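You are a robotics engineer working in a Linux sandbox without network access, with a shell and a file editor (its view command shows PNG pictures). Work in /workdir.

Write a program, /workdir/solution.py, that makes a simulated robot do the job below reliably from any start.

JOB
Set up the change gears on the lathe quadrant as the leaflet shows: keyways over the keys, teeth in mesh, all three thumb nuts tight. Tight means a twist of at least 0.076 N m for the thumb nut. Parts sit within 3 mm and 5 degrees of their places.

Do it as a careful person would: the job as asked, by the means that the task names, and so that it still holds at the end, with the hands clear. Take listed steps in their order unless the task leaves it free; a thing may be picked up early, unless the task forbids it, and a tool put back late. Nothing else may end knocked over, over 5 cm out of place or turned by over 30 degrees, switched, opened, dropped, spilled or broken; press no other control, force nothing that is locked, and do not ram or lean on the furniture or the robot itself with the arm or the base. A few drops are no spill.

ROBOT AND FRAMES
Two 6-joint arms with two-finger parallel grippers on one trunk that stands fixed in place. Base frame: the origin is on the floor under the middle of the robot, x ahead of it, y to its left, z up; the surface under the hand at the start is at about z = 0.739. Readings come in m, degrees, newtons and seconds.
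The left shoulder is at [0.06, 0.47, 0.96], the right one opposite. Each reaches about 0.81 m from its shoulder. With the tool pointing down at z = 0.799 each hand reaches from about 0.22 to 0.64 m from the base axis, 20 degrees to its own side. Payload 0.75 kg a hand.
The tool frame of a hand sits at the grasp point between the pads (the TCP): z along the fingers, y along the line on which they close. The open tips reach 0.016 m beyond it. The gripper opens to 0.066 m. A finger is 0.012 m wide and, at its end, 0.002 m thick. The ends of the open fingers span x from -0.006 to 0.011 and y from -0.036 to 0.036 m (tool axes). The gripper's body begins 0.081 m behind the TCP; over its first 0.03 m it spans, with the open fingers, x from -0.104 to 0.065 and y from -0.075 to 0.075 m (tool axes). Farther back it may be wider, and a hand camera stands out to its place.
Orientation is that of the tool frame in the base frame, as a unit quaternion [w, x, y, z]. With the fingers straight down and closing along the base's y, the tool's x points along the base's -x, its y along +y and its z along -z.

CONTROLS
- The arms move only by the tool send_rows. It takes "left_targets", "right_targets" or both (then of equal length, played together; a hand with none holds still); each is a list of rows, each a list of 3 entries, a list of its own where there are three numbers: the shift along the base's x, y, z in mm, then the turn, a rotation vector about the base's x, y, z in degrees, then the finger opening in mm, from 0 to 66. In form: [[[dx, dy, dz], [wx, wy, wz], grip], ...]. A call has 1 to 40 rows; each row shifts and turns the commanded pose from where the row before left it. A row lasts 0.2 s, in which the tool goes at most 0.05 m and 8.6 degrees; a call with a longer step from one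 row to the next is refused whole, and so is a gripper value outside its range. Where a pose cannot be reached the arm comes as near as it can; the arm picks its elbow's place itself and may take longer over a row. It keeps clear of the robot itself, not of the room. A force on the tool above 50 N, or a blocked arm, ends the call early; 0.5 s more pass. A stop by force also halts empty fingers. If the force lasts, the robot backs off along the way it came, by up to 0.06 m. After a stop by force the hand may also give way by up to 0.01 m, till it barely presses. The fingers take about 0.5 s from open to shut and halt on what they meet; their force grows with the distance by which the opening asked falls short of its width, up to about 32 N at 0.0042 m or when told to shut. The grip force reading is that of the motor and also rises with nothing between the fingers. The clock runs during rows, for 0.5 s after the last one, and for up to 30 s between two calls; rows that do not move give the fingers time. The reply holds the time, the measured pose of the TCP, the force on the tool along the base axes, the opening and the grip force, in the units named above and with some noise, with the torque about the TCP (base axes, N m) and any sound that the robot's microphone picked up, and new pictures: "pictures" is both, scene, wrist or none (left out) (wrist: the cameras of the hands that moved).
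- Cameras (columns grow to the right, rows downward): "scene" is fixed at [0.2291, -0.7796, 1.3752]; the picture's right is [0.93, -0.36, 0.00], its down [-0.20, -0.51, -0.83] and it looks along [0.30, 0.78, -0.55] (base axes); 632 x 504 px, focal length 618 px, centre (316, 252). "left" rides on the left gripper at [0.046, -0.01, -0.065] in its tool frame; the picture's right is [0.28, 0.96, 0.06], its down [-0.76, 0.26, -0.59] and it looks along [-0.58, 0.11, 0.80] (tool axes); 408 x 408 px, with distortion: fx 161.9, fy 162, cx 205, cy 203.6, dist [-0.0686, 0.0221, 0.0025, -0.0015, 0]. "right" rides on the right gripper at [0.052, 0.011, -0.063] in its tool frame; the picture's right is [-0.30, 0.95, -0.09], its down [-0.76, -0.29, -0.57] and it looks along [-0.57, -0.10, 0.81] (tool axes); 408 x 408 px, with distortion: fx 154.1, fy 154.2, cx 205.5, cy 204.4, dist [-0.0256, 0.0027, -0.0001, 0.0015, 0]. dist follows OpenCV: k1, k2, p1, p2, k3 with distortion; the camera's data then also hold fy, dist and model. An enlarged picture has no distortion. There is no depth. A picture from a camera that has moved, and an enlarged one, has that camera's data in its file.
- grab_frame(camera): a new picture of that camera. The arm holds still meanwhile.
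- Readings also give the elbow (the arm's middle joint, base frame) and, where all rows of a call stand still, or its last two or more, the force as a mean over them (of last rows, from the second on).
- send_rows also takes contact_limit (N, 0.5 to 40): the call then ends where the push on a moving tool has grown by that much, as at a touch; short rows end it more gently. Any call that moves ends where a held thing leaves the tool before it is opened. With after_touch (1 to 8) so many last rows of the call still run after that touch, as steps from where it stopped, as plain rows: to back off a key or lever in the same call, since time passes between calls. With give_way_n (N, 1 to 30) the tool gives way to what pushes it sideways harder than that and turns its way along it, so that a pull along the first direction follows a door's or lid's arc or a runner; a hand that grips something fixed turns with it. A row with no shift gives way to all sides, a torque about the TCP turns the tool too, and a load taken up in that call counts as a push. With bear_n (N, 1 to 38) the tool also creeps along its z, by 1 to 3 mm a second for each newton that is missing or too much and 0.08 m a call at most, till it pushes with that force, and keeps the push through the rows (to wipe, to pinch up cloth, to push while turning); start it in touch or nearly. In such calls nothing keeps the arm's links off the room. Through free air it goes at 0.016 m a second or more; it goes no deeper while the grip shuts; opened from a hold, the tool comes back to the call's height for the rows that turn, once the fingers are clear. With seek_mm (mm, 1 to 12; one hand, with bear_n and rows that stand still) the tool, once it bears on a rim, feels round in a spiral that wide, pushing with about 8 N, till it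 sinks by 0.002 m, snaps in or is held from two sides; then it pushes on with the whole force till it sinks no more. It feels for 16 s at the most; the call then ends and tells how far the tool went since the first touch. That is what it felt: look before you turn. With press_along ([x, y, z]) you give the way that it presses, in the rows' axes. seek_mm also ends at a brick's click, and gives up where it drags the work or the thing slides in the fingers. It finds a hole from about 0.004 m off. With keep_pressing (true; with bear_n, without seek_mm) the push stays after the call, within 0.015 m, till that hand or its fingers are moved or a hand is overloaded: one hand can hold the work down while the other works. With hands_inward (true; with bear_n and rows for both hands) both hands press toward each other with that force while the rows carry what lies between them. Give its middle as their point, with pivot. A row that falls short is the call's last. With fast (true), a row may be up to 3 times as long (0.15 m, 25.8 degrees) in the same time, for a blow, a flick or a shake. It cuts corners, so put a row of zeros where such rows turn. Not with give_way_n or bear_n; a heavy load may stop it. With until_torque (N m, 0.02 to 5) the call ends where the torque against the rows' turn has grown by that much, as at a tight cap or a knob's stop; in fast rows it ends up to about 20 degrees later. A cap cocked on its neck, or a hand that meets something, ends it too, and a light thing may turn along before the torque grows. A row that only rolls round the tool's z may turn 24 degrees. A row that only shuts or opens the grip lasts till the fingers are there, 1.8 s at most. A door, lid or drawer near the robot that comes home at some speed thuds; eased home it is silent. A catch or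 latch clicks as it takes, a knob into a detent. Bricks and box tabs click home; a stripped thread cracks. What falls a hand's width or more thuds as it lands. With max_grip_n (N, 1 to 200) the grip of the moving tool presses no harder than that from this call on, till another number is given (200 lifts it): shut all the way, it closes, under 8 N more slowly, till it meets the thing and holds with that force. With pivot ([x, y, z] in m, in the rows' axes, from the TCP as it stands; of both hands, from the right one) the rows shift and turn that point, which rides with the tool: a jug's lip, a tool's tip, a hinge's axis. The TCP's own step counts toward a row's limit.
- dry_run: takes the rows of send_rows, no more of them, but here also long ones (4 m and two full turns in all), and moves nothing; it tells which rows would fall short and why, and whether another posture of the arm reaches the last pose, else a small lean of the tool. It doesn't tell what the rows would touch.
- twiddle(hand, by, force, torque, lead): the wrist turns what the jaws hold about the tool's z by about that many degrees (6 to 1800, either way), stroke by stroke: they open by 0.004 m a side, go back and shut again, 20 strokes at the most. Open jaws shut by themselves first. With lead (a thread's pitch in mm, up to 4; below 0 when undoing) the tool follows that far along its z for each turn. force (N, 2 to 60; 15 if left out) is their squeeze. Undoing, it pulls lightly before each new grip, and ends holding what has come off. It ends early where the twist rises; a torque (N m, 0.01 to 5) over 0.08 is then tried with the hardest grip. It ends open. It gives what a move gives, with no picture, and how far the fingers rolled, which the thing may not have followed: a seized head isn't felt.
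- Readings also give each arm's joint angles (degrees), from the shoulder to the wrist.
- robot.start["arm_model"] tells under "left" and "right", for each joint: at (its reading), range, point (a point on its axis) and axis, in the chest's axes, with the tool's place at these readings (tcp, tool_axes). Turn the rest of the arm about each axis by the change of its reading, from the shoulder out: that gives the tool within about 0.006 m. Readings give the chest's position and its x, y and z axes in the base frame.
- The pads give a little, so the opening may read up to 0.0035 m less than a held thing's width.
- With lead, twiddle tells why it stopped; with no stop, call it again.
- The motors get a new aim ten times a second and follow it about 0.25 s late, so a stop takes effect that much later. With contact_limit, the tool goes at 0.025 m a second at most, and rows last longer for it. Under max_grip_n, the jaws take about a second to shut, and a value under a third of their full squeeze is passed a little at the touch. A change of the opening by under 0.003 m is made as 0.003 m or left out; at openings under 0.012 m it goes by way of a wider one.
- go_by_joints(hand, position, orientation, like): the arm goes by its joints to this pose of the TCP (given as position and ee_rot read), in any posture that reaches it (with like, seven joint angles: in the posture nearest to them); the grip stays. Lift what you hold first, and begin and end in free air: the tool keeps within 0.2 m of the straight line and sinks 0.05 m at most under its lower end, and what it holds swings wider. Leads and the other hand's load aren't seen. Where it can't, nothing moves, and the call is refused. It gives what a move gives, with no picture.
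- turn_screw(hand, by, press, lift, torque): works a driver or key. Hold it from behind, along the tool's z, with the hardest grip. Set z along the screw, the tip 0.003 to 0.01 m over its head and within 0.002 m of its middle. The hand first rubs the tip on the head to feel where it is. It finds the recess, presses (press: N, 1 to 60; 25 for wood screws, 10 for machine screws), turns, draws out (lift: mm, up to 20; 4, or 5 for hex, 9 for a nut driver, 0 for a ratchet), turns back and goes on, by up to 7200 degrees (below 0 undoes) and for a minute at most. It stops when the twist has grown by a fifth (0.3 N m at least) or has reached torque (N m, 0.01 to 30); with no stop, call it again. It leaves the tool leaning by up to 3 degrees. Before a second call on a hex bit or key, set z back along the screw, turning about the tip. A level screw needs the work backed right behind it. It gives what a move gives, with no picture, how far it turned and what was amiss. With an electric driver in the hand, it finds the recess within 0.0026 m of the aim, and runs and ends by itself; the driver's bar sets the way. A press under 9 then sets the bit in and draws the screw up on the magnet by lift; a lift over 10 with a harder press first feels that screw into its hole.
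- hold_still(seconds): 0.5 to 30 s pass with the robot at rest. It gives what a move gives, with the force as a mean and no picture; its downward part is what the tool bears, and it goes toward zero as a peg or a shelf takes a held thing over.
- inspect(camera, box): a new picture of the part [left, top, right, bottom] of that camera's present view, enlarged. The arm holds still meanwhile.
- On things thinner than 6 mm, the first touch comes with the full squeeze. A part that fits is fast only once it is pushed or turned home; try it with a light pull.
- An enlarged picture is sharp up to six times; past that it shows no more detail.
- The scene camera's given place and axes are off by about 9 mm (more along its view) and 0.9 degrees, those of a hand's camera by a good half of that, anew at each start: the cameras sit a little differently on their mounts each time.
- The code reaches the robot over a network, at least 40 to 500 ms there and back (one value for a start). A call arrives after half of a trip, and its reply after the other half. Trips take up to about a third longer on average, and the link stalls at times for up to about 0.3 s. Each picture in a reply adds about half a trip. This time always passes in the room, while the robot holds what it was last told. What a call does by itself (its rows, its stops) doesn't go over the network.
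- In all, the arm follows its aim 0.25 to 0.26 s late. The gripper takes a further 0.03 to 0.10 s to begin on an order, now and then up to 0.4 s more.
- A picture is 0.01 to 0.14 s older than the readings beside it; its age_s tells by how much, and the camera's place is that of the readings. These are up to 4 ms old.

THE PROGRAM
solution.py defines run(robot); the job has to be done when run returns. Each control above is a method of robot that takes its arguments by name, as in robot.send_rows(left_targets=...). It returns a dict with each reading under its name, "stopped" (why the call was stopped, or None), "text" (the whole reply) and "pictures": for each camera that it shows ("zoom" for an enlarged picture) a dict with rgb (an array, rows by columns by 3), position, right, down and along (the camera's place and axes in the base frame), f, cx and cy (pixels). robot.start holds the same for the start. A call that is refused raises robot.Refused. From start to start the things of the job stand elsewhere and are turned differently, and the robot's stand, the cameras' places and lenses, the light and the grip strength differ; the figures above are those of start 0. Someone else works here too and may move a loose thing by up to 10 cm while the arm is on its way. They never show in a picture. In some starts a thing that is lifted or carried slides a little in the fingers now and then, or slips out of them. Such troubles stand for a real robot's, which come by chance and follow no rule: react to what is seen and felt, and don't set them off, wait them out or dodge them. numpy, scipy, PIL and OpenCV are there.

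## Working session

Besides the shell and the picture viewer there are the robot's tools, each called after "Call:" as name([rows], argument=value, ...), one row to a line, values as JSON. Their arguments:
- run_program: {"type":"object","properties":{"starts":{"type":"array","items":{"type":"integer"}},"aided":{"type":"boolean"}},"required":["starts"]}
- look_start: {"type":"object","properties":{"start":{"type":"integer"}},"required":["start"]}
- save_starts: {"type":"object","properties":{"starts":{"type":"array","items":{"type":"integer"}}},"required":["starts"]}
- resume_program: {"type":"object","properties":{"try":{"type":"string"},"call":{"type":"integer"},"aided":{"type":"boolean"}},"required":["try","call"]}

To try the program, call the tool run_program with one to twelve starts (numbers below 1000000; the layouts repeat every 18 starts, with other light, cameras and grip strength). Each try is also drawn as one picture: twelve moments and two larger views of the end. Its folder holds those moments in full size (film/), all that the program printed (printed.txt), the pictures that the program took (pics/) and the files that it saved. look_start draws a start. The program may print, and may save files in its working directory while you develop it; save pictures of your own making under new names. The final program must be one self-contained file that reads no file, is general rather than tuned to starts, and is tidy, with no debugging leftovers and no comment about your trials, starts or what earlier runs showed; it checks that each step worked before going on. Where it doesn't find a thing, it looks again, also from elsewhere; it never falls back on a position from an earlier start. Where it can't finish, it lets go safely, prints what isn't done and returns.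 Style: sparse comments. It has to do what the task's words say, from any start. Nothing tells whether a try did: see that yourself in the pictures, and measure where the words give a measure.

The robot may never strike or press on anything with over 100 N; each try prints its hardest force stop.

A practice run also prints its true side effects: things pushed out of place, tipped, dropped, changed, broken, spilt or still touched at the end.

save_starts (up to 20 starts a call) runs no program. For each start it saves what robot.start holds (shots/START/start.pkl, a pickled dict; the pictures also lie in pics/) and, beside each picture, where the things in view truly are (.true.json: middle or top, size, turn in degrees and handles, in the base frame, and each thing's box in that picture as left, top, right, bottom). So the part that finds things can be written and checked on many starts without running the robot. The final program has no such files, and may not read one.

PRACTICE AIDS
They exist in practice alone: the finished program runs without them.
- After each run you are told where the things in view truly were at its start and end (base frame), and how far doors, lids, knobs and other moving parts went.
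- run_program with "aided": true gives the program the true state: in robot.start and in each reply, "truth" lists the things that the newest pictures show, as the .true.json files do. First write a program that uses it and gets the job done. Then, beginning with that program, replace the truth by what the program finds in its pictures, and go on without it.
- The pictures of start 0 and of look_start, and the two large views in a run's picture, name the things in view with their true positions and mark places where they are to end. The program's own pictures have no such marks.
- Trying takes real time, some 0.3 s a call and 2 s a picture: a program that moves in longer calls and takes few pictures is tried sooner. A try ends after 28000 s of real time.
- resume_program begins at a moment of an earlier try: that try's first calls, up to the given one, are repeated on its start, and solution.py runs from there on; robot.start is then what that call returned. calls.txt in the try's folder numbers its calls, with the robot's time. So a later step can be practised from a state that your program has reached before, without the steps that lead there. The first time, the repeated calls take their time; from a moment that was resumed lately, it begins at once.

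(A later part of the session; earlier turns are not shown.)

```bash
cd /workdir && cat src/g_hands.py
```

```text
from f_bench import *
#---


# ---------------------------------------------------------------- taking and moving things

CRUISE = 105  # height of the tool over the table on its way
HOVER = 6  # lift that keeps the quadrant from digging in as it is pushed
LEANS = range(-35, 46, 5)


def grasp(kind, T, scale, turn, lean):
    """The tool's pose for taking the part at `T`, with the fingers leaning toward the heading `turn`."""
    if angle(T[:3, 2], Z) < 12:
        z, depth = kind.grip_z * scale + 4.5 * abs(np.sin(np.radians(lean))), 0
    else:
        z, depth = kind.height / 2 * scale + 1.3, 4 * norm(T[:2, 2])
    pad = np.array([0 if kind is NUT and not depth and not lean else 2.5, 0, 16.2 - depth])
    return pose(apply(T, z * Z), rot(turn * Z) @ rot(-lean * Y) @ DOWN) @ pose(-pad)


def putting(arm, kind, seat, hold):
    """The tool's pose that has the held part on the seat. A nut may face any way."""
    T = seat @ inv(hold)
    turn = heading(seat[:3, 3] - arm.chain.shoulder) + 120 - heading(T[:3, 1])
    return seat @ spin(turn) @ inv(hold) if kind is NUT else T


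def setting(hold):
    """How awkward it is to set down a part that is held like this, and the tool's lean for it."""
    upright = heading(-hold[[2, 0], 2])
    leans = wrap(upright + np.array([0, 90, -90]))
    return min(zip(abs(leans - leans.clip(-35, 40)) + [0, 50, 50], leans.clip(-35, 40)))


class Hands(Bench):
    """Both arms. As a rule one works while the other rests."""

    def __init__(self, robot):
        super().__init__(robot)
        self.resting, self.setbacks = set(), 0

    @property
    def working(self):
        return min(self.arms, key=lambda arm: arm in self.resting)

    def nearest_arm(self, p):
        return min(self.arms, key=lambda arm: norm(p[:2] - arm.chain.shoulder[:2]))

    def rise(self, arm):
        lack = self.table + CRUISE - arm.pose[2, 3]
        if lack > 6:
            arm.line(raised(arm.pose, lack))
        arm.renew_command()

    def rest(self, arm):
        if arm not in self.resting:
            self.rise(arm)
            arm.swing(arm.aim(np.array([260, 420 * arm.sign, 960])))
            self.resting.add(arm)

    def travel(self, arm, T, alone=True):
        if alone:
            self.rest(self.arms[arm is self.arms[0]])
        self.resting.discard(arm)
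        self.rise(arm)
        lack = self.table + CRUISE - T[2, 3]
        arm.swing(raised(T, max(lack, 0)))
        if lack > 3:
            arm.line(T)

    def clear_view(self):
        for arm in self.arms:
            self.rise(arm)
            arm.line(raised(arm.pose, max(990 - arm.pose[2, 3], 0)), 20)
            arm.swing(arm.aim(np.array([110, 190 * arm.sign, 1000])))
        self.resting.clear()

    def peer(self, p, distance, arm=None, sway=0):
        arm = arm or self.nearest_arm(p)
        self.travel(arm, arm.facing(p, distance, 0, 3 * sway, sway))
        if arm.gap < 66:
            arm.grip(66)
        return arm.camera

    def locate_quadrant(self):
        self.clear_view()
        if not any(self.find_quadrant(self.scene, (x, 0), 230) for x in (500, 330)) and not any(
                self.find_quadrant(self.peer(np.r_[p, TABLE], 260), p, 130)
                for p in itertools.product((520, 330), (-90, 90))):
            raise Failure("the quadrant cannot be found")

    def watch_quadrant(self, arm, shift=1.0, turn=0.7):
        self.quadrant.loosen(shift, 0.1, turn)
        if not self.look(arm.camera, self.quadrant, int(10 + 8 * turn)):
            self.quadrant.loosen(20, 0.1, 10)
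            if not self.look(arm.camera, self.quadrant, 150):
                self.quadrant.found = False
                raise Setback("the quadrant is not where it was")

    def calibrate(self, arm, postures):
        """Looks at the quadrant in several postures, which tells where the hand truly is."""
        seen = 0
        for posture in postures:
            self.travel(arm, arm.facing(self.quadrant.seat("B", PLATE)[:3, 3], *posture))
            seen += bool(self.look(arm.camera, self.quadrant, 80))
        if seen <= len(postures) / 2:
            self.quadrant.found = False
            raise Setback(f"the {arm.side} camera does not show the quadrant")

    def search_around(self):
        for part in self.missing:
            p = np.r_[part.middle[:2], self.table]
            if not part.place and part.middle[2] > TABLE / 2:
                self.search(self.peer(p, 190), around(p, 62)[::2, :2], 62)

    def search_on_quadrant(self):
        middle = self.quadrant.seat("B", UPPER)[:3, 3]
        for part, arm in itertools.product(self.missing, sorted(self.arms, key=lambda arm: arm in self.resting)):
            if not part.place and norm(part.middle - middle) < 200:
                camera = self.peer(middle, 130, arm)
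                self.watch_quadrant(arm, 2.5, 2)
                self.search_quadrant(camera, part)

    def search_from_afar(self):
        self.clear_view()
        self.search(self.scene, PATCHES)

    def search_closely(self):
        kinds = [part.kind for part in self.missing]
        likely = [part.middle[:2] for part in self.parts if part.kind in kinds and part.middle[2] > TABLE / 2]
        for p in sorted(PATCHES, key=lambda p: min((norm(spot - p) for spot in likely), default=0)):
            if self.missing:
                p = np.r_[p, self.table]
                self.search(self.peer(p, 190), around(p, 56)[::2, :2], 56)

    def locate_parts(self):
        """Looks for the lost parts where they were, then all over the table. After setbacks, begins elsewhere."""
        searches = [self.search_around, self.search_on_quadrant, self.search_from_afar, self.search_closely]
        for search in np.roll(searches, -(self.setbacks // 4)):
            if self.missing:
                search()

    def strain(self, arm, T, opening, obstacles):
        """How ill a pose of the tool suits the arm and the room there is."""
        stretch = arm.chain.stretch(T)
        if stretch > 0.98:
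            return np.inf
        roll = wrap(heading(T[:3, 1]) - 90 - heading(T[:3, 3] - arm.chain.shoulder))
        tight = max(5.5 - self.clearance(apply(T, hand_points(opening)), obstacles), 0)
        straight = max(28 - arm.chain.bend(T), 0)
        return (roll / 75) ** 2 + 300 * max(stretch - 0.92, 0.48 - stretch, 0) + 2 * tight ** 2 + straight ** 2 / 8

    def ranked(self, options):
        """The options by their cost, shuffled more with each setback in a row so that a try is not just repeated."""
        luck = np.random.default_rng(self.setbacks)
        return sorted(options, key=lambda option: option[0] + 4 * self.setbacks * luck.random())

    def opening_for(self, kind):
        return min(kind.width * self.belief.scale + 10, 66)

    def suits(self, arm, kind, T, obstacles):
        """How ill the tool's pose suits putting a part on its stud."""
        lean = angle(T[:3, 2], -Z)
        return np.inf if lean > 8 else lean + self.strain(arm, T, kind.width * self.belief.scale + 6, obstacles)

    def plan_grasp(self, arm, part, seat=None):
        """The best grasp, as the tool's pose in the part's frame; if it can be, one that also suits the seat."""
        T, options, here = part.pose, [], self.obstacles(part.middle)
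        there = None if seat is None else self.obstacles(seat[:3, 3])
        tipped = 12 <= angle(T[:3, 2], Z) <= 168
        for turn in heading(T[:3, 2]) + np.array([0, 180]) if tipped else range(0, 360, 10):
            if part.kind is BUSH and not tipped and abs(wrap(turn - heading(T[:3, 0]), 180)) > 35:
                continue
            for lean in LEANS:
                G = grasp(part.kind, T, self.belief.scale, turn, lean)
                cost = 0.3 * abs(lean) + self.strain(arm, G, self.opening_for(part.kind), here)
                options.append((cost + 30 + setting(inv(G) @ T)[0], [G]))
                if seat is not None and cost < np.inf and not tipped:
                    end = putting(arm, part.kind, seat, inv(G) @ T)
                    options.append((cost + self.suits(arm, part.kind, end, there), [G, end]))
        for cost, poses in self.ranked(options):
            if cost < 400 and all(map(arm.reaches, poses)):
                trace("plan", part.kind.name, arm.side, cost, [(round(angle(G[:3, 2], -Z)), round(arm.chain.stretch(G), 2), round(arm.joints_for(G)[5])) for G in poses])
                return inv(T) @ poses[0]
        for other in self.parts:
            if other.place == "table" and norm(other.middle - part.middle) < 60:
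                other.place = None
        raise Setback(f"the {part.kind.name} is out of reach")

    def lower(self, arm, at, z, end):
        """Lowers the tool through the poses `at(z)`, and gives the height that it got to."""
        while True:
            z = max(z - 3.5, end)
            arm.line(at(z), learn=0)
            lag = arm.pose[2, 3] - at(z)[2, 3]
            trace("lower", z, offset(arm.pose, at(z)).round(1))
            if lag > 3.2 or z == end:
                return z + lag

    def close_in(self, arm, where, depth, look):
        """Brings the open fingers down round a thing, `depth` below its top."""
        look()
        arm.settle(raised(where(), depth + 4), 0.8)
        look()
        T = where()
        for dz in (1, -2):
            arm.line(raised(T, dz), 3, learn=0)
            if arm.pose[2, 3] < T[2, 3] + 4.5:
                break
        else:
            raise Setback("the fingers met something")
        arm.settle(T, 0.6, 4)
        trace("close_in", offset(arm.pose, T).round(1))

    def pick(self, part, seat=None):
        arm, kind, scale = self.nearest_arm(part.middle), part.kind, self.belief.scale
        for sway in (0, 15, -15):
            if self.study(self.peer(part.middle, 85, arm, sway), part):
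                break
        grip, depth = self.plan_grasp(arm, part, seat), kind.height - kind.grip_z
        if angle(part.pose[:3, 2], Z) >= 12:
            depth = kind.radius + 8
        self.travel(arm, raised(part.pose @ grip, depth + 25))
        arm.grip(self.opening_for(kind))

        def look():
            part.loosen(0.7, 0.2, 0.5)
            if not self.look(arm.camera, part):
                part.place = None
                raise Setback(f"the {kind.name} has moved")

        self.close_in(arm, lambda: part.pose @ grip, depth, look)
        if not arm.clasp(kind.width * scale):
            part.place = None
            raise Setback(f"the fingers missed the {kind.name}")
        arm.part, arm.hold, part.place = part, inv(arm.pose) @ part.pose, "hand"
        trace("clasp", arm.opening, kind.width * scale)
        arm.line(raised(arm.pose, 15), 2.5, learn=0)
        self.rise(arm)
        self.watch_hold(arm)
        return arm

    def watch_hold(self, arm):
        """Measures the held part, which may have slid or swung between the fingertips."""
        tips = pose(FINGER_TIP.mean(0) * [1, 0, 0.8])
        for swing, *doubt in [(0, 1.5, 2, 3)] + [(a, 3, 7, 8) for a in (0, 20, -20, 40, -40)]:
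            guess = arm.pose @ tips @ pose(R=rot(swing * Y)) @ inv(tips) @ arm.hold
            T = self.measure(arm.camera, arm.part.kind, guess, *doubt) if arm.opening > 6 else None
            if T is not None:
                trace("hold", offset(inv(arm.pose) @ T, arm.hold).round(1))
                arm.hold = inv(arm.pose) @ T
                return
        raise Setback(f"the {arm.part.kind.name} is not seen between the fingers")

    def free_spot(self, arm, kind, way):
        cells = CELLS[::3, ::3].reshape(-1, 2)
        things = np.vstack([self.obstacles()[:, :3]] + [apply(T, FOOTPRINT) * [1, 1, 0] for T in way])
        room = np.minimum((norm(cells[:, None] - things[:, :2], axis=2) - things[:, 2]).min(1), self.board_gap(cells))
        reach = norm(cells - arm.chain.shoulder[:2], axis=1)
        lack = np.maximum([kind.radius + 55 - room, 240 - cells[:, 0], 300 - reach, reach - 540], 0).sum(0)
        return cells[(10 * lack + norm(cells - [290, 270 * arm.sign], axis=1)).argmin()]

    def set_aside(self, arm, way=()):
        """Sets the held part down on the table, upright if the grip allows."""
        part, scale, options = arm.part, self.belief.scale, []
        spot, obstacles = self.free_spot(arm, part.kind, way), self.obstacles()
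        for turn in range(0, 360, 20):
            T = spin(turn) @ pose(R=rot(-setting(arm.hold)[1] * Y) @ DOWN)
            P = apply(T @ arm.hold, part.kind.points * scale)
            lowest = min(P[:, 2].min(), apply(T, hand_points(arm.opening))[:, 2].min() - 1.5)
            T[:3, 3] = np.r_[spot - P[:, :2].mean(0), self.table - lowest]
            options.append((not arm.reaches(T), self.strain(arm, T, arm.opening + 6, obstacles), T))
        T = min(options, key=lambda o: o[:2])[2]
        self.travel(arm, raised(T, 12))
        arm.settle(raised(T, 6), 1.5, 3)
        self.lower(arm, lambda z: raised(T, z), 6, -2)
        self.let_go(arm, "table")
        self.rise(arm)

    def let_go(self, arm, place):
        part, T = arm.part, arm.pose @ arm.hold
        arm.release()
        if angle(T[:3, 2], Z) < 40:
            part.put(level(T), 3, 2, 5)
        else:
            part.put(T, 3, 2, 5, 10)
        arm.part, part.place = None, place

    def way_to(self, goals):
        """Poses of the quadrant up to one of the goals, as clear of the boards as can be."""
        start, options = self.quadrant.pose, []
        for (i, goal), bulge in itertools.product(enumerate(goals), range(-45, 46, 15)):
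            d = offset(goal, start) * [1, 1, 0, 0, 0, 1]
            way = [nudge(start, d * k + np.r_[bulge * np.sin(np.pi * k) * Y, 0, 0, 0])
                   for k in np.linspace(0, 1, int(norm(d[:3]) / 35) + 2)[1:]]
            gaps = np.array([self.board_gap(apply(T, FOOTPRINT * self.belief.scale)).min() for T in way])
            options.append((np.sum(np.maximum(25 - gaps, 0) ** 2) + 2 * abs(bulge) + 100 * i, way))
        return min(options, key=lambda o: o[0])[1]

    def clear_way(self, way):
        hulls = [ConvexHull(apply(T, FOOTPRINT * self.belief.scale)[:, :2]).equations for T in way]
        for part in self.parts:
            if part.place == "table" and min((hull @ np.r_[part.middle[:2], 1]).max() for hull in hulls) < (
                    part.kind.radius + 25) and self.board_gap(part.middle) > -part.kind.radius:
                self.set_aside(self.pick(part), way)

    def plan_hold(self, arm, way, kind, place):
        """The grip on the quadrant that serves for most of the way, and for how many of its poses."""
        scale, start, opening, options = self.belief.scale, self.quadrant.pose, self.opening_for(kind), []
        stages = [(Q, self.obstacles(apply(Q, place * scale), Q)) for Q in [start] + way]
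        for turn, lean, aside in itertools.product(range(-20, 121, 10), range(0, 51, 5),
                                                   (-21.3, 21.3) if kind is WALL else (0,)):
            G = grasp(kind, start @ pose(place * scale), scale, -arm.sign * turn, lean) @ pose(aside * scale * Y)
            grip = inv(start) @ G
            if aside * grip[0, 1] < -2:
                continue
            trespass = max((arm.sign * (start[1, 3] - apply(G, hand_points(opening))[:, 1])).max() + 10, 0)
            costs = [self.strain(arm, Q @ grip, opening, obstacles) for Q, obstacles in stages]
            lasts = next((i for i, cost in enumerate(costs[1:]) if cost > max(costs[0], 25)), len(way))
            cost = costs[0] + 12 * (len(way) - lasts) + 0.3 * lean + 0.15 * abs(turn - 80) + trespass ** 2 / 20
            options.append((cost, lasts, grip))
        for cost, lasts, grip in self.ranked(options):
            if cost < 500 and lasts and arm.reaches(start @ grip):
                trace("hold on", arm.side, cost, lasts, len(way), angle(grip[:3, 2], -Z), heading((start @ grip)[:3, 2]), arm.chain.stretch(start @ grip))
                return grip, lasts
        raise Failure("the quadrant is out of reach")

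    def span(self):
        a, b = (apply(arm.pose, FINGER_TIP.mean(0)) for arm in self.arms)
        return pose(a * [1, 1, 0], spin(heading(b - a)))

    def carry_quadrant(self, way, handle, z):
        """Carries the quadrant with one hand on stud A or what is on it, and the other on the wall of the boss."""
        first, second = sorted(self.arms, key=lambda arm: arm.sign * self.quadrant.pose[1, 0])
        holds, grips = {first: (handle, np.r_[STUDS["A"], z]), second: (WALL, BOSS_AT)}, {}
        for arm, hold in holds.items():
            grips[arm], lasts = self.plan_hold(arm, way, *hold)
            way = way[:lasts]
        for arm, (kind, _) in holds.items():
            self.travel(arm, raised(self.quadrant.pose @ grips[arm], 50), alone=arm is first)
            arm.grip(self.opening_for(kind))
            self.close_in(arm, lambda: self.quadrant.pose @ grips[arm], 22 if arm is first else 9,
                          lambda: self.watch_quadrant(arm, 1.5, 1.5))
            if not arm.clasp(kind.width * self.belief.scale, 4):
                raise Setback(f"the fingers missed the {kind.name}")
            grips[arm] = inv(self.quadrant.pose) @ arm.pose
        carried, start = inv(self.span()) @ self.quadrant.pose, self.quadrant.pose
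        hover = HOVER if way[-1][0, 3] > start[0, 3] else HOVER / 3
        try:
            for goal in [raised(Q, hover) for Q in [start] + way] + way[-1:]:
                follow({arm: arm.path(goal @ grip, 7) for arm, grip in grips.items()})
                trace("carry", *[(offset(arm.pose, goal @ grips[arm])[:3].round(), RB.last[arm.side + "_force"], arm.opening.round(1)) for arm in grips], [(t['foot_top_z'], t['tilt']) for t in RB.last.get('truth', []) if 'quad' in t['name']])
                if any(arm.short or norm(offset(arm.pose, goal @ grips[arm])[:3]) > 18 for arm in grips):
                    follow({arm: arm.path(self.span() @ carried @ grip, 3) for arm, grip in grips.items()}, learn=0)
                    break
        finally:
            self.quadrant.loosen(4, 0, 3, self.span() @ carried)
        for action in (Arm.release, self.rise):
            for arm in grips:
                action(arm)
        self.watch_quadrant(first, 3, 2)

    def move_quadrant(self, goals, handle, z):
        for _ in range(5):
            if any(abs(offset(self.quadrant.pose, goal) / [10, 10, 99, 99, 99, 6]).max() < 1 for goal in goals):
                return
            way = self.way_to(goals)
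            self.clear_way(way)
            self.carry_quadrant(way, handle, z)
        raise Setback("the quadrant does not come along")
```

```bash
cd /workdir && cat src/h_job.py src/i_run.py
```

```text
from g_hands import *
#---


# ---------------------------------------------------------------- the job

LEAFLET = [(BUSH, "A", PLATE), (BUSH, "B", PLATE), (BUSH, "C", PLATE),
           (IRON, "B", LOWER), (STEEL, "A", LOWER), (SPACER, "C", LOWER),
           (BRASS, "B", UPPER), (FIBRE, "C", UPPER), (SPACER, "A", UPPER),
           (NUT, "A", SHOULDER), (NUT, "B", SHOULDER), (NUT, "C", SHOULDER)]
KEY_TURNS = {"A": -0.8, "B": 0.0, "C": -3.0}
TIGHT_FITS = GEARS + [SPACER]
MATES = {STEEL: IRON, FIBRE: BRASS}
PITCH, STROKE = 1.25, 290
TIGHT = 0.076  # N m


class Job(Hands):

    def __init__(self, robot):
        super().__init__(robot)
        self.refused, self.keys, self.home = robot.Refused, dict(KEY_TURNS), None

    def persist(self, step, *args, tries=16):
        """Repeats a step until it works, putting things in order after each setback."""
        trouble = None
        for self.setbacks in range(tries):
            try:
                if trouble:
                    self.let_all_go()
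                if not self.quadrant.found:
                    self.locate_quadrant()
                return step(*args)
            except (Setback, self.refused) as setback:
                trouble = setback
                trace("SETBACK", setback)
        raise Failure(trouble)

    def let_all_go(self):
        for arm in self.arms:
            if arm.part and arm.opening < 6:
                self.let_go(arm, None)
            elif arm.part:
                self.set_aside(arm)
            elif arm.gap < arm.opening:
                arm.release()

    def stand_clear(self):
        for action in [self.let_all_go] + [lambda arm=arm: self.rest(arm) for arm in self.arms]:
            try:
                action()
            except (Setback, self.refused) as setback:
                print(f"The hands may not be clear: {setback}.")

    def survey(self):
        for arm in self.arms:
            if not any(self.see_fingers(self.peer(self.quadrant.pose[:3, 3] + dx * X, 170, arm).arm)
                       for dx in (-120, -190, -50, 20)):
                raise Failure(f"the {arm.side} camera does not show the fingers")
            self.persist(self.calibrate, arm, [(170, 20, 0, 0), (120, 10, 45, 0), (150, 35, -45, 15),
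                                               (110, 10, 0, -15), (200, 10, -20, 0)], tries=3)
        self.clear_view()
        self.map_boards(self.scene.snap(around([450, 0, TABLE], [300, 640, 0])))
        self.search(self.scene, PATCHES)
        self.home = self.quadrant.pose

    def draw_near(self):
        """Brings the quadrant to where both hands can work on it from straight above."""
        self.locate_parts()
        middle = apply(self.home, np.r_[np.add(STUDS["A"], STUDS["C"]) / 2, 0])
        dx = max(285 - middle[0], STAND[0] + 35 - apply(self.home, FOOTPRINT * self.belief.scale)[:, 0].min())
        self.move_quadrant([pose([dx, y - middle[1], 0]) @ self.home for y in (0, 15, -15)], STUD, PLATE)

    def get_bearings(self):
        for arm in self.arms[::-1]:
            self.rise(arm)
            arm.grip(66)
            self.calibrate(arm, [(90, 0, roll, 0) for roll in (-140, -70, 0, 70, 140)])

    def meshing(self, kind, stud, near):
        """The turn of the gear, next to `near`, at which its teeth fall between those of its mate."""
        if kind not in MATES:
            return near
        line = heading(np.subtract(STUDS[stud], STUDS["B"]))
        turn = line + 180 + (MATES[kind].teeth * (line - self.keys["B"]) - 180) / kind.teeth
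        return near + wrap(turn - near, 360 / kind.teeth)

    def coax(self, arm, T, twist):
        """Stirs a part that has caught at `T`. Gives how far that let it sink."""
        lead = np.zeros(6)
        for stir in (0.7, 1.0, 1.3):
            arm.bear(nudge(T, lead), 4, stir, twist)
            error = offset(arm.pose, T)
            trace("coax", stir, error.round(1))
            if error[2] < -1.2:
                return -error[2]
            lead[:2] -= 0.6 * error[:2]
        return 0

    def press(self, arm, at, z, bottom, most):
        """Pushes down through the poses `at(z)`, no harder than it takes. Gives the height that it got to."""
        force, lead = 5, np.zeros(6)
        for _ in range(30):
            arm.bear(nudge(at(z - 1), lead), force)
            error = offset(arm.pose, at(z))
            if arm.stopped:
                return z
            z += error[2] / self.belief.scale
            trace("press", force, z, error.round(1), tshow(arm))
            if z < bottom - 2.5 or (force == most and error[2] > -0.5):
                break
            force = min(force + 5 * (error[2] > -3), most)
            lead[:2] = np.clip(lead - 0.4 * error, -3, 3)[:2]
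        arm.bear(at(z), 2)
        return z

    def thread(self, arm, stud, bottom):
        """Lowers the held part over its stud. Where it stays caught, lifts it, looks and aims anew."""
        kind, turn = arm.part.kind, self.keys[stud]
        if bottom == UPPER:
            turn += 0.8 * (self.meshing(kind, stud, turn) - turn)

        def at(z):
            return putting(arm, kind, self.quadrant.seat(stud, z, turn), arm.hold)

        z = TIP + 12
        self.travel(arm, at(z))
        for attempt in range(8):
            self.watch_hold(arm)
            self.watch_quadrant(arm)
            if angle(at(z)[:3, 2], -Z) > 10:
                raise Setback(f"the {kind.name} has swung between the fingers")
            if z > TIP + 5:
                arm.settle(at(TIP + 5), 1.3, 3)
            z = min(z, (SHOULDER if kind in TIGHT_FITS else TIP) + 3.3)
            sunk = arm.settle(at(z), 0.6, 6) < 1.8
            while sunk:
                z = self.lower(arm, at, z, bottom - 3)
                trace("thread", kind.name, stud, attempt, z, bottom, tshow(arm))
                if z < bottom + 1.3:
                    return
                sunk = self.coax(arm, at(z), min(attempt, 4))
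                z -= sunk
                if kind in TIGHT_FITS and z < SHOULDER + 1:
                    z, sunk = self.press(arm, at, z, SHOULDER, 12), False
                    if z < SHOULDER - 2 and self.engaged(arm):
                        turn = self.meshing(kind, stud, KEY_TURNS[stud]) if bottom == LOWER else turn
                        self.lower(arm, at, z, bottom - 3)
                        return
            z = max(z, SHOULDER if kind in TIGHT_FITS else 0) + 5
            arm.line(at(z), learn=0)
        raise Setback(f"the {kind.name} does not go over stud {stud}")

    def engaged(self, arm):
        """Tells whether the held part has gone onto the bush, rather than tipped between the fingers."""
        self.watch_hold(arm)
        T = inv(self.quadrant.pose) @ arm.pose @ arm.hold
        trace("engaged", T[2, 3] / self.belief.scale, angle(T[:3, 2], Z))
        return T[2, 3] / self.belief.scale < SHOULDER - 1 and angle(T[:3, 2], Z) < 5

    def examine(self, kind, stud, z):
        """Pose of the part that is about that high on the stud, seen from the stud's foot; None if it is not there."""
        camera = self.peer(self.quadrant.seat(stud, z + kind.height)[:3, 3], 70, self.working)
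        self.watch_quadrant(camera.arm, 2.5, 2)
        for doubt in ((1.5, 2, 3), (4, 5, 5)):
            guess = self.quadrant.seat(stud, z, self.keys[stud])
            T = self.measure(camera, kind.on_stud(z), guess, *doubt)
            if T is not None and norm(offset(T, guess)[:2]) < 2.5:
                T = inv(self.quadrant.seat(stud, 0)) @ T
                self.keys[stud] = heading(T[:3, 0])
                trace("EXAMINE", kind.name, stud, (offset(T, np.eye(4)) / [1, 1, self.belief.scale, 1, 1, 1]).round(1), tshow(camera.arm))
                return pose(T[:3, 3] / self.belief.scale, T)
        return None

    def nearest_part(self, kind, stud):
        self.locate_parts()
        loose = [part for part in self.parts if part.kind is kind and part.place == "table"]
        if not loose:
            raise Failure(f"no {kind.name} can be found")
        return min(loose, key=lambda part: norm(part.middle - self.quadrant.seat(stud, UPPER)[:3, 3]))

    def fetch(self, part, stud, bottom):
        """Puts the part on its stud, or, where the grip does not suit that, on the table for a better one."""
        kind, seat = part.kind, self.quadrant.seat(stud, bottom, self.keys[stud])
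        arm = self.pick(part, seat)
        T = putting(arm, kind, seat, arm.hold)
        if self.suits(arm, kind, T, self.obstacles(seat[:3, 3])) > 60 or not arm.reaches(T, 0.4):
            return self.set_aside(arm)
        self.thread(arm, stud, TIP if kind is NUT else bottom)
        if kind is NUT:
            arm.roll(120, PITCH)
        self.let_go(arm, "table")

    def push_home(self, kind, stud, T, bottom):
        """Presses a tight part down its bush with the fingertips, nearer to its high side. Gives its new pose."""
        arm, aside, start = self.working, np.clip(np.degrees(T[2, 0]) * 3, -4, 4), max(T[2, 3], UPPER) + 4

        def at(z):
            seat = self.quadrant.seat(stud, z + kind.height, self.keys[stud]) @ pose(aside * (T[2, 3] < bottom + 4) * X)
            inward = seat[:3, 0] @ (seat[:3, 3] - arm.chain.shoulder) < 0
            return seat @ spin(180 * inward) @ pose(R=DOWN) @ pose(-FINGER_TIP.mean(0) * [1, 0, 1])

        self.travel(arm, at(TIP + 15))
        self.watch_quadrant(arm)
        arm.grip(*[(20.2 if kind is SPACER else 22) * self.belief.scale] * 3)
        arm.settle(at(start), 0.6, 5)
        z = self.lower(arm, at, start, bottom - 3)
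        if z > bottom + 8:
            self.keys[stud] = self.meshing(kind, stud, self.keys[stud])
        z = self.press(arm, at, z, bottom, 42)
        return self.quadrant.seat(stud, max(z, bottom), self.keys[stud])

    def mount(self, kind, stud, bottom):
        """Looks how far the part has got and does what is left, until it is seen on its seat."""
        pushes = 0
        for _ in range(12):
            part = self.nearest_part(kind, stud)
            if kind in MATES:
                self.examine(MATES[kind], "B", bottom)
            x, y, z = apply(inv(self.quadrant.seat(stud, 0)), part.pose[:3, 3]) / self.belief.scale
            arrived = np.hypot(x, y) < 15 and (part.key_known or kind is not BUSH)
            T = self.examine(kind, stud, max(z, bottom)) if arrived else None
            if T is None or not bottom - 3 < T[2, 3] < {BUSH: PLATE + 3, NUT: TIP + 2}.get(kind, SHOULDER):
                if kind in TIGHT_FITS and T is None:
                    self.examine(BUSH_TOP, stud, PLATE)
                self.fetch(part, stud, bottom)
            elif kind in TIGHT_FITS and max(T[2, 3] - bottom - 0.5, angle(T[:3, 2], Z)) > 1 + 0.3 * min(pushes, 4):
                part.put(self.push_home(kind, stud, T, bottom), 3, 2, 5)
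                pushes += 1
            else:
                if kind is NUT:
                    self.tighten(part, stud, T[2, 3])
                part.place = "stud"
                return self.quadrant.fitted.append((kind, np.r_[STUDS[stud], bottom]))
        raise Setback(f"the {kind.name} does not go home on stud {stud}")

    def pull(self, arm, idle):
        """Turns the nut on in small steps. Tells whether it took clearly more twist than a tight one must."""
        twists = [0]
        for _ in range(6):
            arm.roll(3)
            twists.append(arm.twist - idle)
            trace("pull", idle, twists[-1], arm.opening, tshow(arm))
            if twists[-1] > 3 * TIGHT or min(twists[-2:]) > 1.5 * TIGHT:
                return True
        return False

    def tighten(self, nut, stud, z):
        """Runs the nut down stroke by stroke, until on its seat it has proved tight in two grips."""
        arm, scale, proofs, idle = self.nearest_arm(nut.middle), self.belief.scale, 0, [0.12]

        def where():
            seat = self.quadrant.seat(stud, z)
            return grasp(NUT, seat, scale, heading(seat[:3, 3] - arm.chain.shoulder) + STROKE / 2, 0)

        def look():
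            nonlocal z
            self.watch_quadrant(arm, 1.5, 2)
            T = self.measure(arm.camera, NUT.on_stud(z), self.quadrant.seat(stud, z), 1, 0.5, 1)
            if T is None:
                raise Setback(f"the nut is not seen on stud {stud}")
            nut.put(T, 3, 2, 5)
            z = (T[2, 3] - self.quadrant.pose[2, 3]) / scale

        self.travel(arm, raised(where(), 30))
        arm.grip(self.opening_for(NUT))
        self.close_in(arm, where, 9, look)
        for _ in range(18):
            arm.settle(where(), 0.45)
            if not arm.clasp(NUT.width * scale):
                raise Setback(f"the fingers missed the nut on stud {stud}")
            if not proofs:
                arm.roll(STROKE, PITCH, until_torque=0.06)
                idle += [] if arm.stopped else [arm.twist]
                trace("rolled", stud, z, arm.q[5], arm.twist, arm.opening, bool(arm.stopped), tshow(arm))
            if proofs or (arm.stopped and z < SHOULDER + 2.6):
                proofs = proofs + 1 if self.pull(arm, np.median(idle)) else 0
            arm.grip(self.opening_for(NUT))
            if proofs == 2:
                return self.rise(arm)
            arm.roll(wrap(heading(arm.pose[:3, 1]) - heading(where()[:3, 1]) + 160) - 160, step=22)
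            look()
        raise Setback(f"the nut on stud {stud} does not get tight")

    def put_back(self):
        self.move_quadrant([self.home], SPACER, UPPER + 2)

    def steps(self):
        return ([(self.survey,), (self.draw_near,), (self.get_bearings,)] + [(self.mount, *item) for item in LEAFLET]
                + [(self.put_back,)])
from h_job import *
#---


def run(robot):
    job = Job(robot)
    try:
        for step in job.steps():
            job.persist(*step)
    except Failure as failure:
        left = [f"{kind.name} on stud {stud}" for kind, stud, _ in LEAFLET[len(job.quadrant.fitted) - 1:]]
        print(f"Stopped: {failure}. Not done: {', '.join(left) or 'putting the quadrant back'}.")
    job.stand_clear()
```

```bash
cd /workdir && cat src/f_bench.py
```

```text
from e_arm import *
#---


# ---------------------------------------------------------------- finding the things on the table

TABLE, BOARD, PEG = 739, 12, 20
STAND = (165, 845)  # front and top of the robot's stand
REACH = 735
MATCH = 0.33
KIT = [BUSH] * 3 + GEARS + [SPACER] * 2 + [NUT] * 3
PATCHES = list(itertools.product((260, 440, 620), (-440, -220, 0, 220, 440)))
CELL = 4
CELLS = np.stack(np.meshgrid(np.arange(160, 760, CELL), np.arange(-640, 640, CELL), indexing="ij"), -1)


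class Part(Frame):
    """`place` is "table", "hand", "stud" or, as long as it is not known, None."""
    blur = 0.005

    def __init__(self, belief, kind):
        super().__init__(belief)
        self.kind, self.points, self.place, self.key_known = kind, kind.points, None, False

    def outline(self, eye):
        return self.kind.outline(eye) if self.key_known or self.kind.teeth else self.kind.body(eye)

    @property
    def middle(self):
        return apply(self.pose, self.kind.height / 2 * Z)


class Quadrant(Frame):
    """The plate with all that has been fitted to it."""
    points = np.vstack([FOOTPRINT, FOOTPRINT + 22 * Z, STUD_RINGS[:, :3]])

    def __init__(self, belief):
        super().__init__(belief, pose(TABLE * Z))
        self.fitted, self.found = [(BOSS, BOSS_AT)], False

    def seat(self, stud, z, turn=0.0):
        return self.pose @ pose(np.r_[STUDS[stud], z] * self.belief.scale) @ spin(turn)

    @property
    def solids(self):
        return np.vstack([STUD_SOLIDS] + [kind.solids + [x, y, 0, 0, z, z] for kind, (x, y, z) in self.fitted])

    def outline(self, eye):
        edges = [plate_outline(eye)] + [moved(pose(p), kind.body(eye - p)) for kind, p in self.fitted]
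        return unhidden(np.vstack(edges), eye, self.solids)


def scan(camera, view, centre, radius, kind, tilt):
    """Likely poses of such a part in a square of the table, with their scores."""
    C, scale, found = camera.pose, camera.belief.scale, []
    n = int(22 * radius / norm(C[:3, 3] - centre)) + 1
    for cell in itertools.product((2 * np.arange(n) + 1 - n) * radius / n, repeat=2):
        P = apply(inv(C), centre + [*cell, 0])
        uv, pixels = view.uv(P), 1.45 * radius / n * view.f / max(P[2], 1)
        if P[2] < 50 or (uv < -pixels).any() or (uv > view.size + pixels).any():
            continue
        step = max(2, round((2.4 if kind.teeth else 1) * view.f / norm(C[:3, 3] - centre)))
        reach = int(pixels / step) + 1
        for stance in kind.stances(tilt):
            p = centre + [*cell, 0] + stance[:3, 3] * scale
            T = pose(apply(inv(C), p) / scale, inv(C) @ stance)
            edges = kind.sketch(inv(T)[:3, 3])
            _, score, _, at = cv2.minMaxLoc(slide(view, T, edges[::1 + len(edges) // 160], reach, step))
            ray = C[:3, :3] @ view.rays(view.uv(T[:3, 3]) + (np.array(at) - reach) * step)
            found.append((score, pose(C[:3, 3] + ray * (p[2] - C[2, 3]) / ray[2], stance)))
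    return sorted(found, key=lambda f: -f[0])


def sight_point(eye, p, z):
    """Where the line of sight through `p` is at that height."""
    return eye + (p - eye) * (z - eye[2]) / (p[2] - eye[2])


def distinct(points, distance):
    kept = []
    for p in points:
        if all(norm(p - other) > distance for other in kept):
            kept.append(p)
    return kept


def likeness(kind, fit):
    """Above MATCH where the fit shows such a part: a gear by its teeth, the rest by edges running every way."""
    view = fit.views[0]
    if kind.teeth:
        hits, shown = view.support(fit.T, kind.marks[len(kind.key):])
        return hits.sum() / max(shown.sum(), 40) * (angle(fit.T[:3, 2], -fit.T[:3, 3]) < 72)
    edges = kind.body(inv(fit.T)[:3, 3])
    hits, shown = view.support(fit.T, edges, max(0.25 * view.f / norm(fit.T[:3, 3]), 0.9))
    share = (view.project(fit.T, edges)[2] @ circle(1, 0)[:8, :2].T) ** 2
    return min(hits.sum() / max(shown.sum(), 0.4 * len(edges)), *(hits @ share + 2) / (shown @ share + 5.5))


def keyed(kind, fit, margin=0.0):
    """The fitted pose, turned to where the picture best shows the key, and how clearly it does."""
    scored = []
    for turn in wrap(np.arange(0, 360, 360 / (kind.teeth or 240))):
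        T = fit.T @ spin(turn)
        edges = unhidden(kind.key, inv(T)[:3, 3], kind.solids)
        hits, shown = fit.views[0].support(T, edges) if len(edges) else (0, 0)
        scored.append((np.sum(hits - 0.3 * shown) + margin * (turn == 0) - 1e-4 * abs(turn), turn))
    best, turn = max(scored)
    rival = max(score for score, other in scored if abs(wrap(other - turn)) > 9)
    trace("keyed", kind.name, turn, best, rival)
    return fit.T @ spin(turn), best - rival


class Bench:
    """The robot's picture of the table."""

    def __init__(self, robot):
        self.belief = Belief()
        self.arms = [Arm(robot, side, self.belief) for side in ("left", "right")]
        self.scene = Camera(robot, "scene", self.belief)
        self.quadrant = Quadrant(self.belief)
        self.parts = [Part(self.belief, kind) for kind in KIT]
        self.board_map = None

    @property
    def table(self):
        return self.quadrant.pose[2, 3] + FOOT

    @property
    def missing(self):
        return [part for part in self.parts if not part.place]

    def rate(self, camera, kind, fit):
        """The likeness of a loose part, or 0 where a bare peg of a board fits the picture better."""
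        score, top = likeness(kind, fit), apply(camera.to_base(fit.T), kind.height / 2 * Z) + kind.height / 2 * Z
        if score > MATCH and not kind.teeth and norm(top - self.quadrant.seat("B", UPPER)[:3, 3]) > 70:
            T = camera.to_view(pose(sight_point(camera.pose[:3, 3], top, self.table + PEG) - (PEG - BOARD) * Z))
            if any(locate(fit.views, peg.body, T, spread(T, 2, 2, 1, 0.03 * norm(T[:3, 3])), 6, 2).merit
                   > fit.merit + 0.06 for peg in PEGS):
                trace("PEG", kind.name, score)
                return 0
        return score

    def look(self, camera, thing, tries=12):
        """Measures the thing where it is expected. Gives the fit, or None if it is not there."""
        _, cov = self.belief.predict(camera, None, thing)
        margin = 3 + 3 * np.sqrt(min(cov[0, 0], cov[1, 1]))
        view = camera.snap(apply(thing.pose, thing.points * self.belief.scale), margin)
        if camera.arm and camera.arm.part:
            view.hide(view.uv(apply(camera.to_view(camera.arm.pose @ camera.arm.hold), camera.arm.part.points)))
        guess, cov = self.belief.predict(camera, view.q, thing)
        fit = locate([view], thing.outline, guess, 1.5 * cov + spread(guess, 1, 0.5, 0.5), tries)
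        score = fit.score * min(fit.seen / 0.2, 0.9) if thing is self.quadrant else self.rate(camera, thing.kind, fit)
        trace("look", camera, thing, fit, score, guess)
        if score < MATCH:
            return None
        self.belief.observe(camera, thing, fit)
        return fit

    def find_quadrant(self, camera, centre, radius):
        centre, found = np.r_[centre, TABLE], []
        view = camera.snap(around(centre, [radius + 30, radius + 30, 20]))
        for boss in distinct([T[:3, 3] for _, T in scan(camera, view, centre, radius, BOSS, 0)], 30)[:4]:
            for turn in range(0, 360, 4):
                T = camera.to_view(pose(boss) @ spin(turn) @ pose(-BOSS_AT * self.belief.scale))
                found.append((slide(view, T, self.quadrant.outline(inv(T)[:3, 3])[::3], 3, 4).max(), T))
        found.sort(key=lambda f: -f[0])
        fits = [locate([view], self.quadrant.outline, T, spread(T, 6, 2, 3, 0.05 * norm(T[:3, 3])), 40)
                for _, T in found[:4]]
        best = max(fits, key=lambda fit: fit.merit, default=None)
        if not best or best.score < 0.35:
            return False
        T = camera.to_base(best.T)
        self.quadrant.put(pose(sight_point(camera.pose[:3, 3], T[:3, 3], TABLE), spin(heading(T[:3, 0]))), 20, 9, 5)
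        self.belief.observe(camera, self.quadrant, best)
        self.quadrant.found = bool(self.look(camera, self.quadrant))
        return self.quadrant.found

    def snap_unknown(self, camera, points, margin=0.0):
        """A picture in which the parts that are already known are ignored."""
        view, Q = camera.snap(points, margin), camera.to_view(self.quadrant.pose)
        known = [(part.kind, camera.to_view(part.pose)) for part in self.parts if part.place == "table"]
        for kind, T in known + [(kind, Q @ pose(p)) for kind, p in self.quadrant.fitted]:
            if T[2, 3] > 50:
                view.hide(view.uv(apply(T, kind.points * 0.9)))
        return view

    def identify(self, camera, spot, kinds):
        """The kind of the part at this spot, if any, with its tilt and fit."""
        view, results = self.snap_unknown(camera, [spot + 8 * Z], 48), []
        for kind in kinds:
            for tilt in (0, 20) if kind.teeth else (0, 30, 60, 90, 180)[:5 - (kind is SPACER)]:
                for _, T in scan(camera, view, spot, 12, kind, tilt)[:1 + (tilt == 90)]:
                    T = camera.to_view(T)
                    cov = spread(T, 1.5, 10 if tilt % 180 else 1, 4, 12)
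                    fit = locate([view], kind.outline if kind.teeth else kind.body, T, cov, 20, 2)
                    score = self.rate(camera, kind, fit)
                    if score > MATCH + 0.07 * (kind not in GEARS):
                        results.append((score + (kind in GEARS) + 0.05 * (tilt == 0), kind, tilt, fit))
        trace("identify", camera, spot, *max(results, key=lambda r: r[0], default=(0,)))
        return max(results, key=lambda r: r[0], default=[None] * 4)[1:]

    def search(self, camera, patches, radius=110):
        """Looks in these squares of the table for the parts whose place is not known."""
        wanted, proposals, spots = [part.kind for part in self.missing], {}, []
        eye, level = camera.pose[:3, 3], self.table + BOARD
        for centre in (np.r_[patch, level] for patch in patches if wanted):
            view = self.snap_unknown(camera, around(centre, [radius + 25, radius + 25, 20]))
            for kind in dict.fromkeys(wanted):
                for tilt in (0, 80) if kind in (BUSH, NUT) else (0,):
                    proposals.setdefault((kind, tilt), []).extend(scan(camera, view, centre, radius, kind, tilt))
        for (kind, tilt), found in proposals.items():
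            found = sorted((f for f in found if f[0] > 0.07 and self.within_reach(f[1][:3, 3])), key=lambda f: -f[0])
            places = distinct([np.r_[apply(T, kind.height / 2 * Z)[:2], level] for _, T in found[:150]], 20)
            spots += [(i + tilt / 25, p) for i, p in enumerate(places[:len(wanted) + 5])]
        for spot in distinct([p for _, p in sorted(spots, key=lambda s: s[0])], 10):
            missing = {part.kind: part for part in self.missing}
            if not missing or self.taken(eye, spot + 8 * Z):
                continue
            kind, tilt, fit = self.identify(camera, spot, GEARS + [kind for kind in missing if not kind.teeth])
            if kind in missing and not self.taken(eye, apply(camera.to_base(fit.T), kind.height / 2 * Z)):
                T, part = camera.to_base(fit.T), missing[kind]
                rest = self.table + kind.stances(tilt)[0][2, 3] + (BOARD / 2 if kind in (BUSH, NUT) else PEG)
                part.put(pose(sight_point(eye, T[:3, 3], rest), T), 20, 8, 5, 5)
                self.belief.observe(camera, part, fit)
                part.place, part.key_known = "table", False

    def search_quadrant(self, camera, part):
        """Looks for a part that has fallen on the quadrant, where it may lie at any height and tilt."""
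        kind, found, best = part.kind, [], (MATCH + 0.07, None)

        def snap(points, margin):
            view, Q = camera.snap(points, margin), camera.to_view(self.quadrant.pose)
            view.hide_edges(Q, self.quadrant.outline(inv(Q)[:3, 3]), 1)
            return view

        tilts = (0, 25, 50) if kind.teeth else (0, 30, 60) if kind is SPACER else range(0, 181, 30)
        for stud in STUDS:
            centre = self.quadrant.seat(stud, 0)[:3, 3]
            view = snap([centre + 30 * Z], 80)
            for rise, tilt in itertools.product((0, PLATE, UPPER, SHOULDER + 3), tilts):
                found += scan(camera, view, centre + rise * Z, 50, kind, tilt)[:3]
        for _ in range(12):
            if found:
                T = max(found, key=lambda f: f[0])[1]
                found = [f for f in found if norm(offset(f[1], T)[:3]) > 10 or angle(f[1][:3, 2], T[:3, 2]) > 35]
                view, T = snap(apply(T, kind.points), 12), camera.to_view(T)
                fit = locate([view], kind.outline if kind.teeth else kind.body, T, spread(T, 2, 10, 4, 10), 80)
                trace("identify", camera, camera.to_base(T)[:3, 3], likeness(kind, fit), kind, fit.seen, fit)
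                best = max(best, (likeness(kind, fit) * min(fit.seen / 0.7, 1), fit), key=lambda b: b[0])
        if best[1]:
            part.put(camera.to_base(best[1].T), 8, 8, 5, 5)
            self.belief.observe(camera, part, best[1])
            part.place, part.key_known = "table", False

    def within_reach(self, p):
        return p[0] > STAND[0] - 15 and any(norm((p - arm.chain.shoulder)[:2]) < REACH for arm in self.arms)

    def taken(self, eye, p):
        return any(norm(sight_point(eye, p, part.middle[2]) - part.middle) < 0.5 * part.kind.radius + 9
                   for part in self.parts if part.place == "table")

    def map_boards(self, view):
        """Maps the distance to the boards, which are told from the table by their warmer colour."""
        C = inv(self.scene.pose)
        table = np.median(view.sample(view.uv(apply(C @ self.quadrant.pose, FOOTPRINT * [1.15, 1.7, 1]))), axis=0)
        wood, free = np.ones(CELLS.shape[:2], np.uint8), np.ones(CELLS.shape[:2], np.uint8)
        for z in (self.table, self.table + BOARD):
            uv = view.uv(apply(C, np.dstack([CELLS, np.full(wood.shape, z)])))
            wood &= view.shows(uv) & ((view.sample(uv) - table) @ [0, 1, 0.5] > 0.3)
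        wood = cv2.morphologyEx(wood, cv2.MORPH_OPEN, cv2.getStructuringElement(cv2.MORPH_ELLIPSE, (11, 11)))
        for contour in cv2.findContours(wood, cv2.RETR_EXTERNAL, cv2.CHAIN_APPROX_SIMPLE)[0]:
            cv2.fillConvexPoly(free, np.int32(cv2.boxPoints(cv2.minAreaRect(contour)).round()), 0)
        outside, inside = (cv2.distanceTransform(mask, cv2.DIST_L2, 5) for mask in (free, 1 - free))
        self.board_map = CELL * (outside - inside)

    def board_gap(self, P):
        i = np.clip((P[..., :2] - CELLS[0, 0]) / CELL, 0, np.array(CELLS.shape[:2]) - 1).round().astype(int)
        return self.board_map[i[..., 0], i[..., 1]]

    def obstacles(self, but=np.zeros(2), Q=None):
        """Upright cylinders (x, y, radius, top) round all things except those at `but`, with the quadrant at `Q`."""
        scale, Q = self.belief.scale, self.quadrant.pose if Q is None else Q
        plate = np.c_[RIM[::6, :2] * 0.8, np.tile([0, 14, 0, PLATE], (len(RIM[::6]), 1))]
        rows = [[*apply(Q, scale * np.r_[x, y, 0])[:2], r * scale, Q[2, 3] + top * scale]
                for x, y, _, r, _, top in np.vstack([self.quadrant.solids, plate])]
        rows += [[*part.middle[:2], part.kind.radius * scale, apply(part.pose, part.points * scale)[:, 2].max()]
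                 for part in self.parts if part.place == "table"]
        return np.array([row for row in rows if norm(row[:2] - but[:2]) > 4])

    def clearance(self, P, obstacles):
        """Room between these points and all else. A gap above a thing counts twice."""
        x, y, radius, top = obstacles.T[:, :, None]
        things = np.maximum(np.hypot(P[:, 0] - x, P[:, 1] - y) - radius, 2 * (P[:, 2] - top))
        height = P[:, 2] - self.table
        boards = np.maximum(self.board_gap(P) - 2, 2 * (height - BOARD))
        stand = np.maximum(P[:, 0] - STAND[0], P[:, 2] - STAND[1]) / 2
        return min(things.min(), boards.min(), stand.min(), 2 * height.min())

    def measure(self, camera, kind, T, shift, tilt, turn):
        """Pose of a part that is about at `T`, from one picture alone; None if it is not there."""
        view = camera.snap(apply(T, kind.points * self.belief.scale), 3 + 2 * shift)
        guess = camera.to_view(T)
        fit = locate([view], kind.outline, guess, spread(guess, shift, tilt, turn, 1.6 * shift), int(30 + 10 * tilt))
        trace("measure", camera, kind, fit, likeness(kind, fit), guess)
        return camera.to_base(keyed(kind, fit, 3)[0]) if likeness(kind, fit) > MATCH else None

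    def study(self, camera, part):
        """Measures a loose part closely. Tells whether it is clear which way its key points."""
        part.key_known = False
        leaning = angle(part.pose[:3, 2], Z) > 5
        part.loosen(2, 0.3 + 2 * leaning, 3, tilt=5 * leaning)
        fit = self.look(camera, part, 30)
        if not fit:
            part.place = None
            raise Setback(f"the {part.kind.name} is not where it was")
        if part.kind in (BUSH, NUT):
            T = fit.T @ pose(part.kind.height * Z, rot(180 * X))
            flipped = locate(fit.views, part.outline, T, spread(T, 2, 3, 3, 4), 40)
            trace("flip", fit.merit, flipped.merit)
            if flipped.merit > fit.merit:
                fit = flipped
                part.put(camera.to_base(fit.T), 3, 3, 5, 3)
                self.belief.observe(camera, part, fit)
        key, clarity = keyed(part.kind, fit)
        T = part.pose @ spin(heading((inv(part.pose) @ camera.to_base(key))[:3, 0]))
        part.loosen(0, 0, 1, level(T) if angle(T[:3, 2], Z) < 5 else T)
        part.key_known = True
        return part.kind is NUT or clarity > 3

    def see_fingers(self, arm):
        """Measures where the fingers are before the hand's camera. Tells whether they were seen well."""
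        for gap in (30, 66):
            arm.grip(gap, gap)
            edges = finger_outline(arm.opening)
            view = arm.camera.snap(apply(arm.pose, edges[:, :3]), 12)
            view.hidden[:] = 0
            guess, cov = self.belief.predict(arm.camera, view.q, arm)
            cov += spread(guess, 1, 0.3, 0.3)
            starts = [guess] + [pose(p, guess) for p in around(guess[:3, 3], 1.4 * np.sqrt(cov.diagonal()[:3]))]
            fit = max((locate([view], lambda eye: edges, T, cov, 20) for T in starts), key=lambda f: f.merit)
            trace("look", arm.camera, arm, fit, fit.score, guess)
            if fit.score < 0.62:
                return False
            self.belief.observe(arm.camera, arm, fit)
        return True
```

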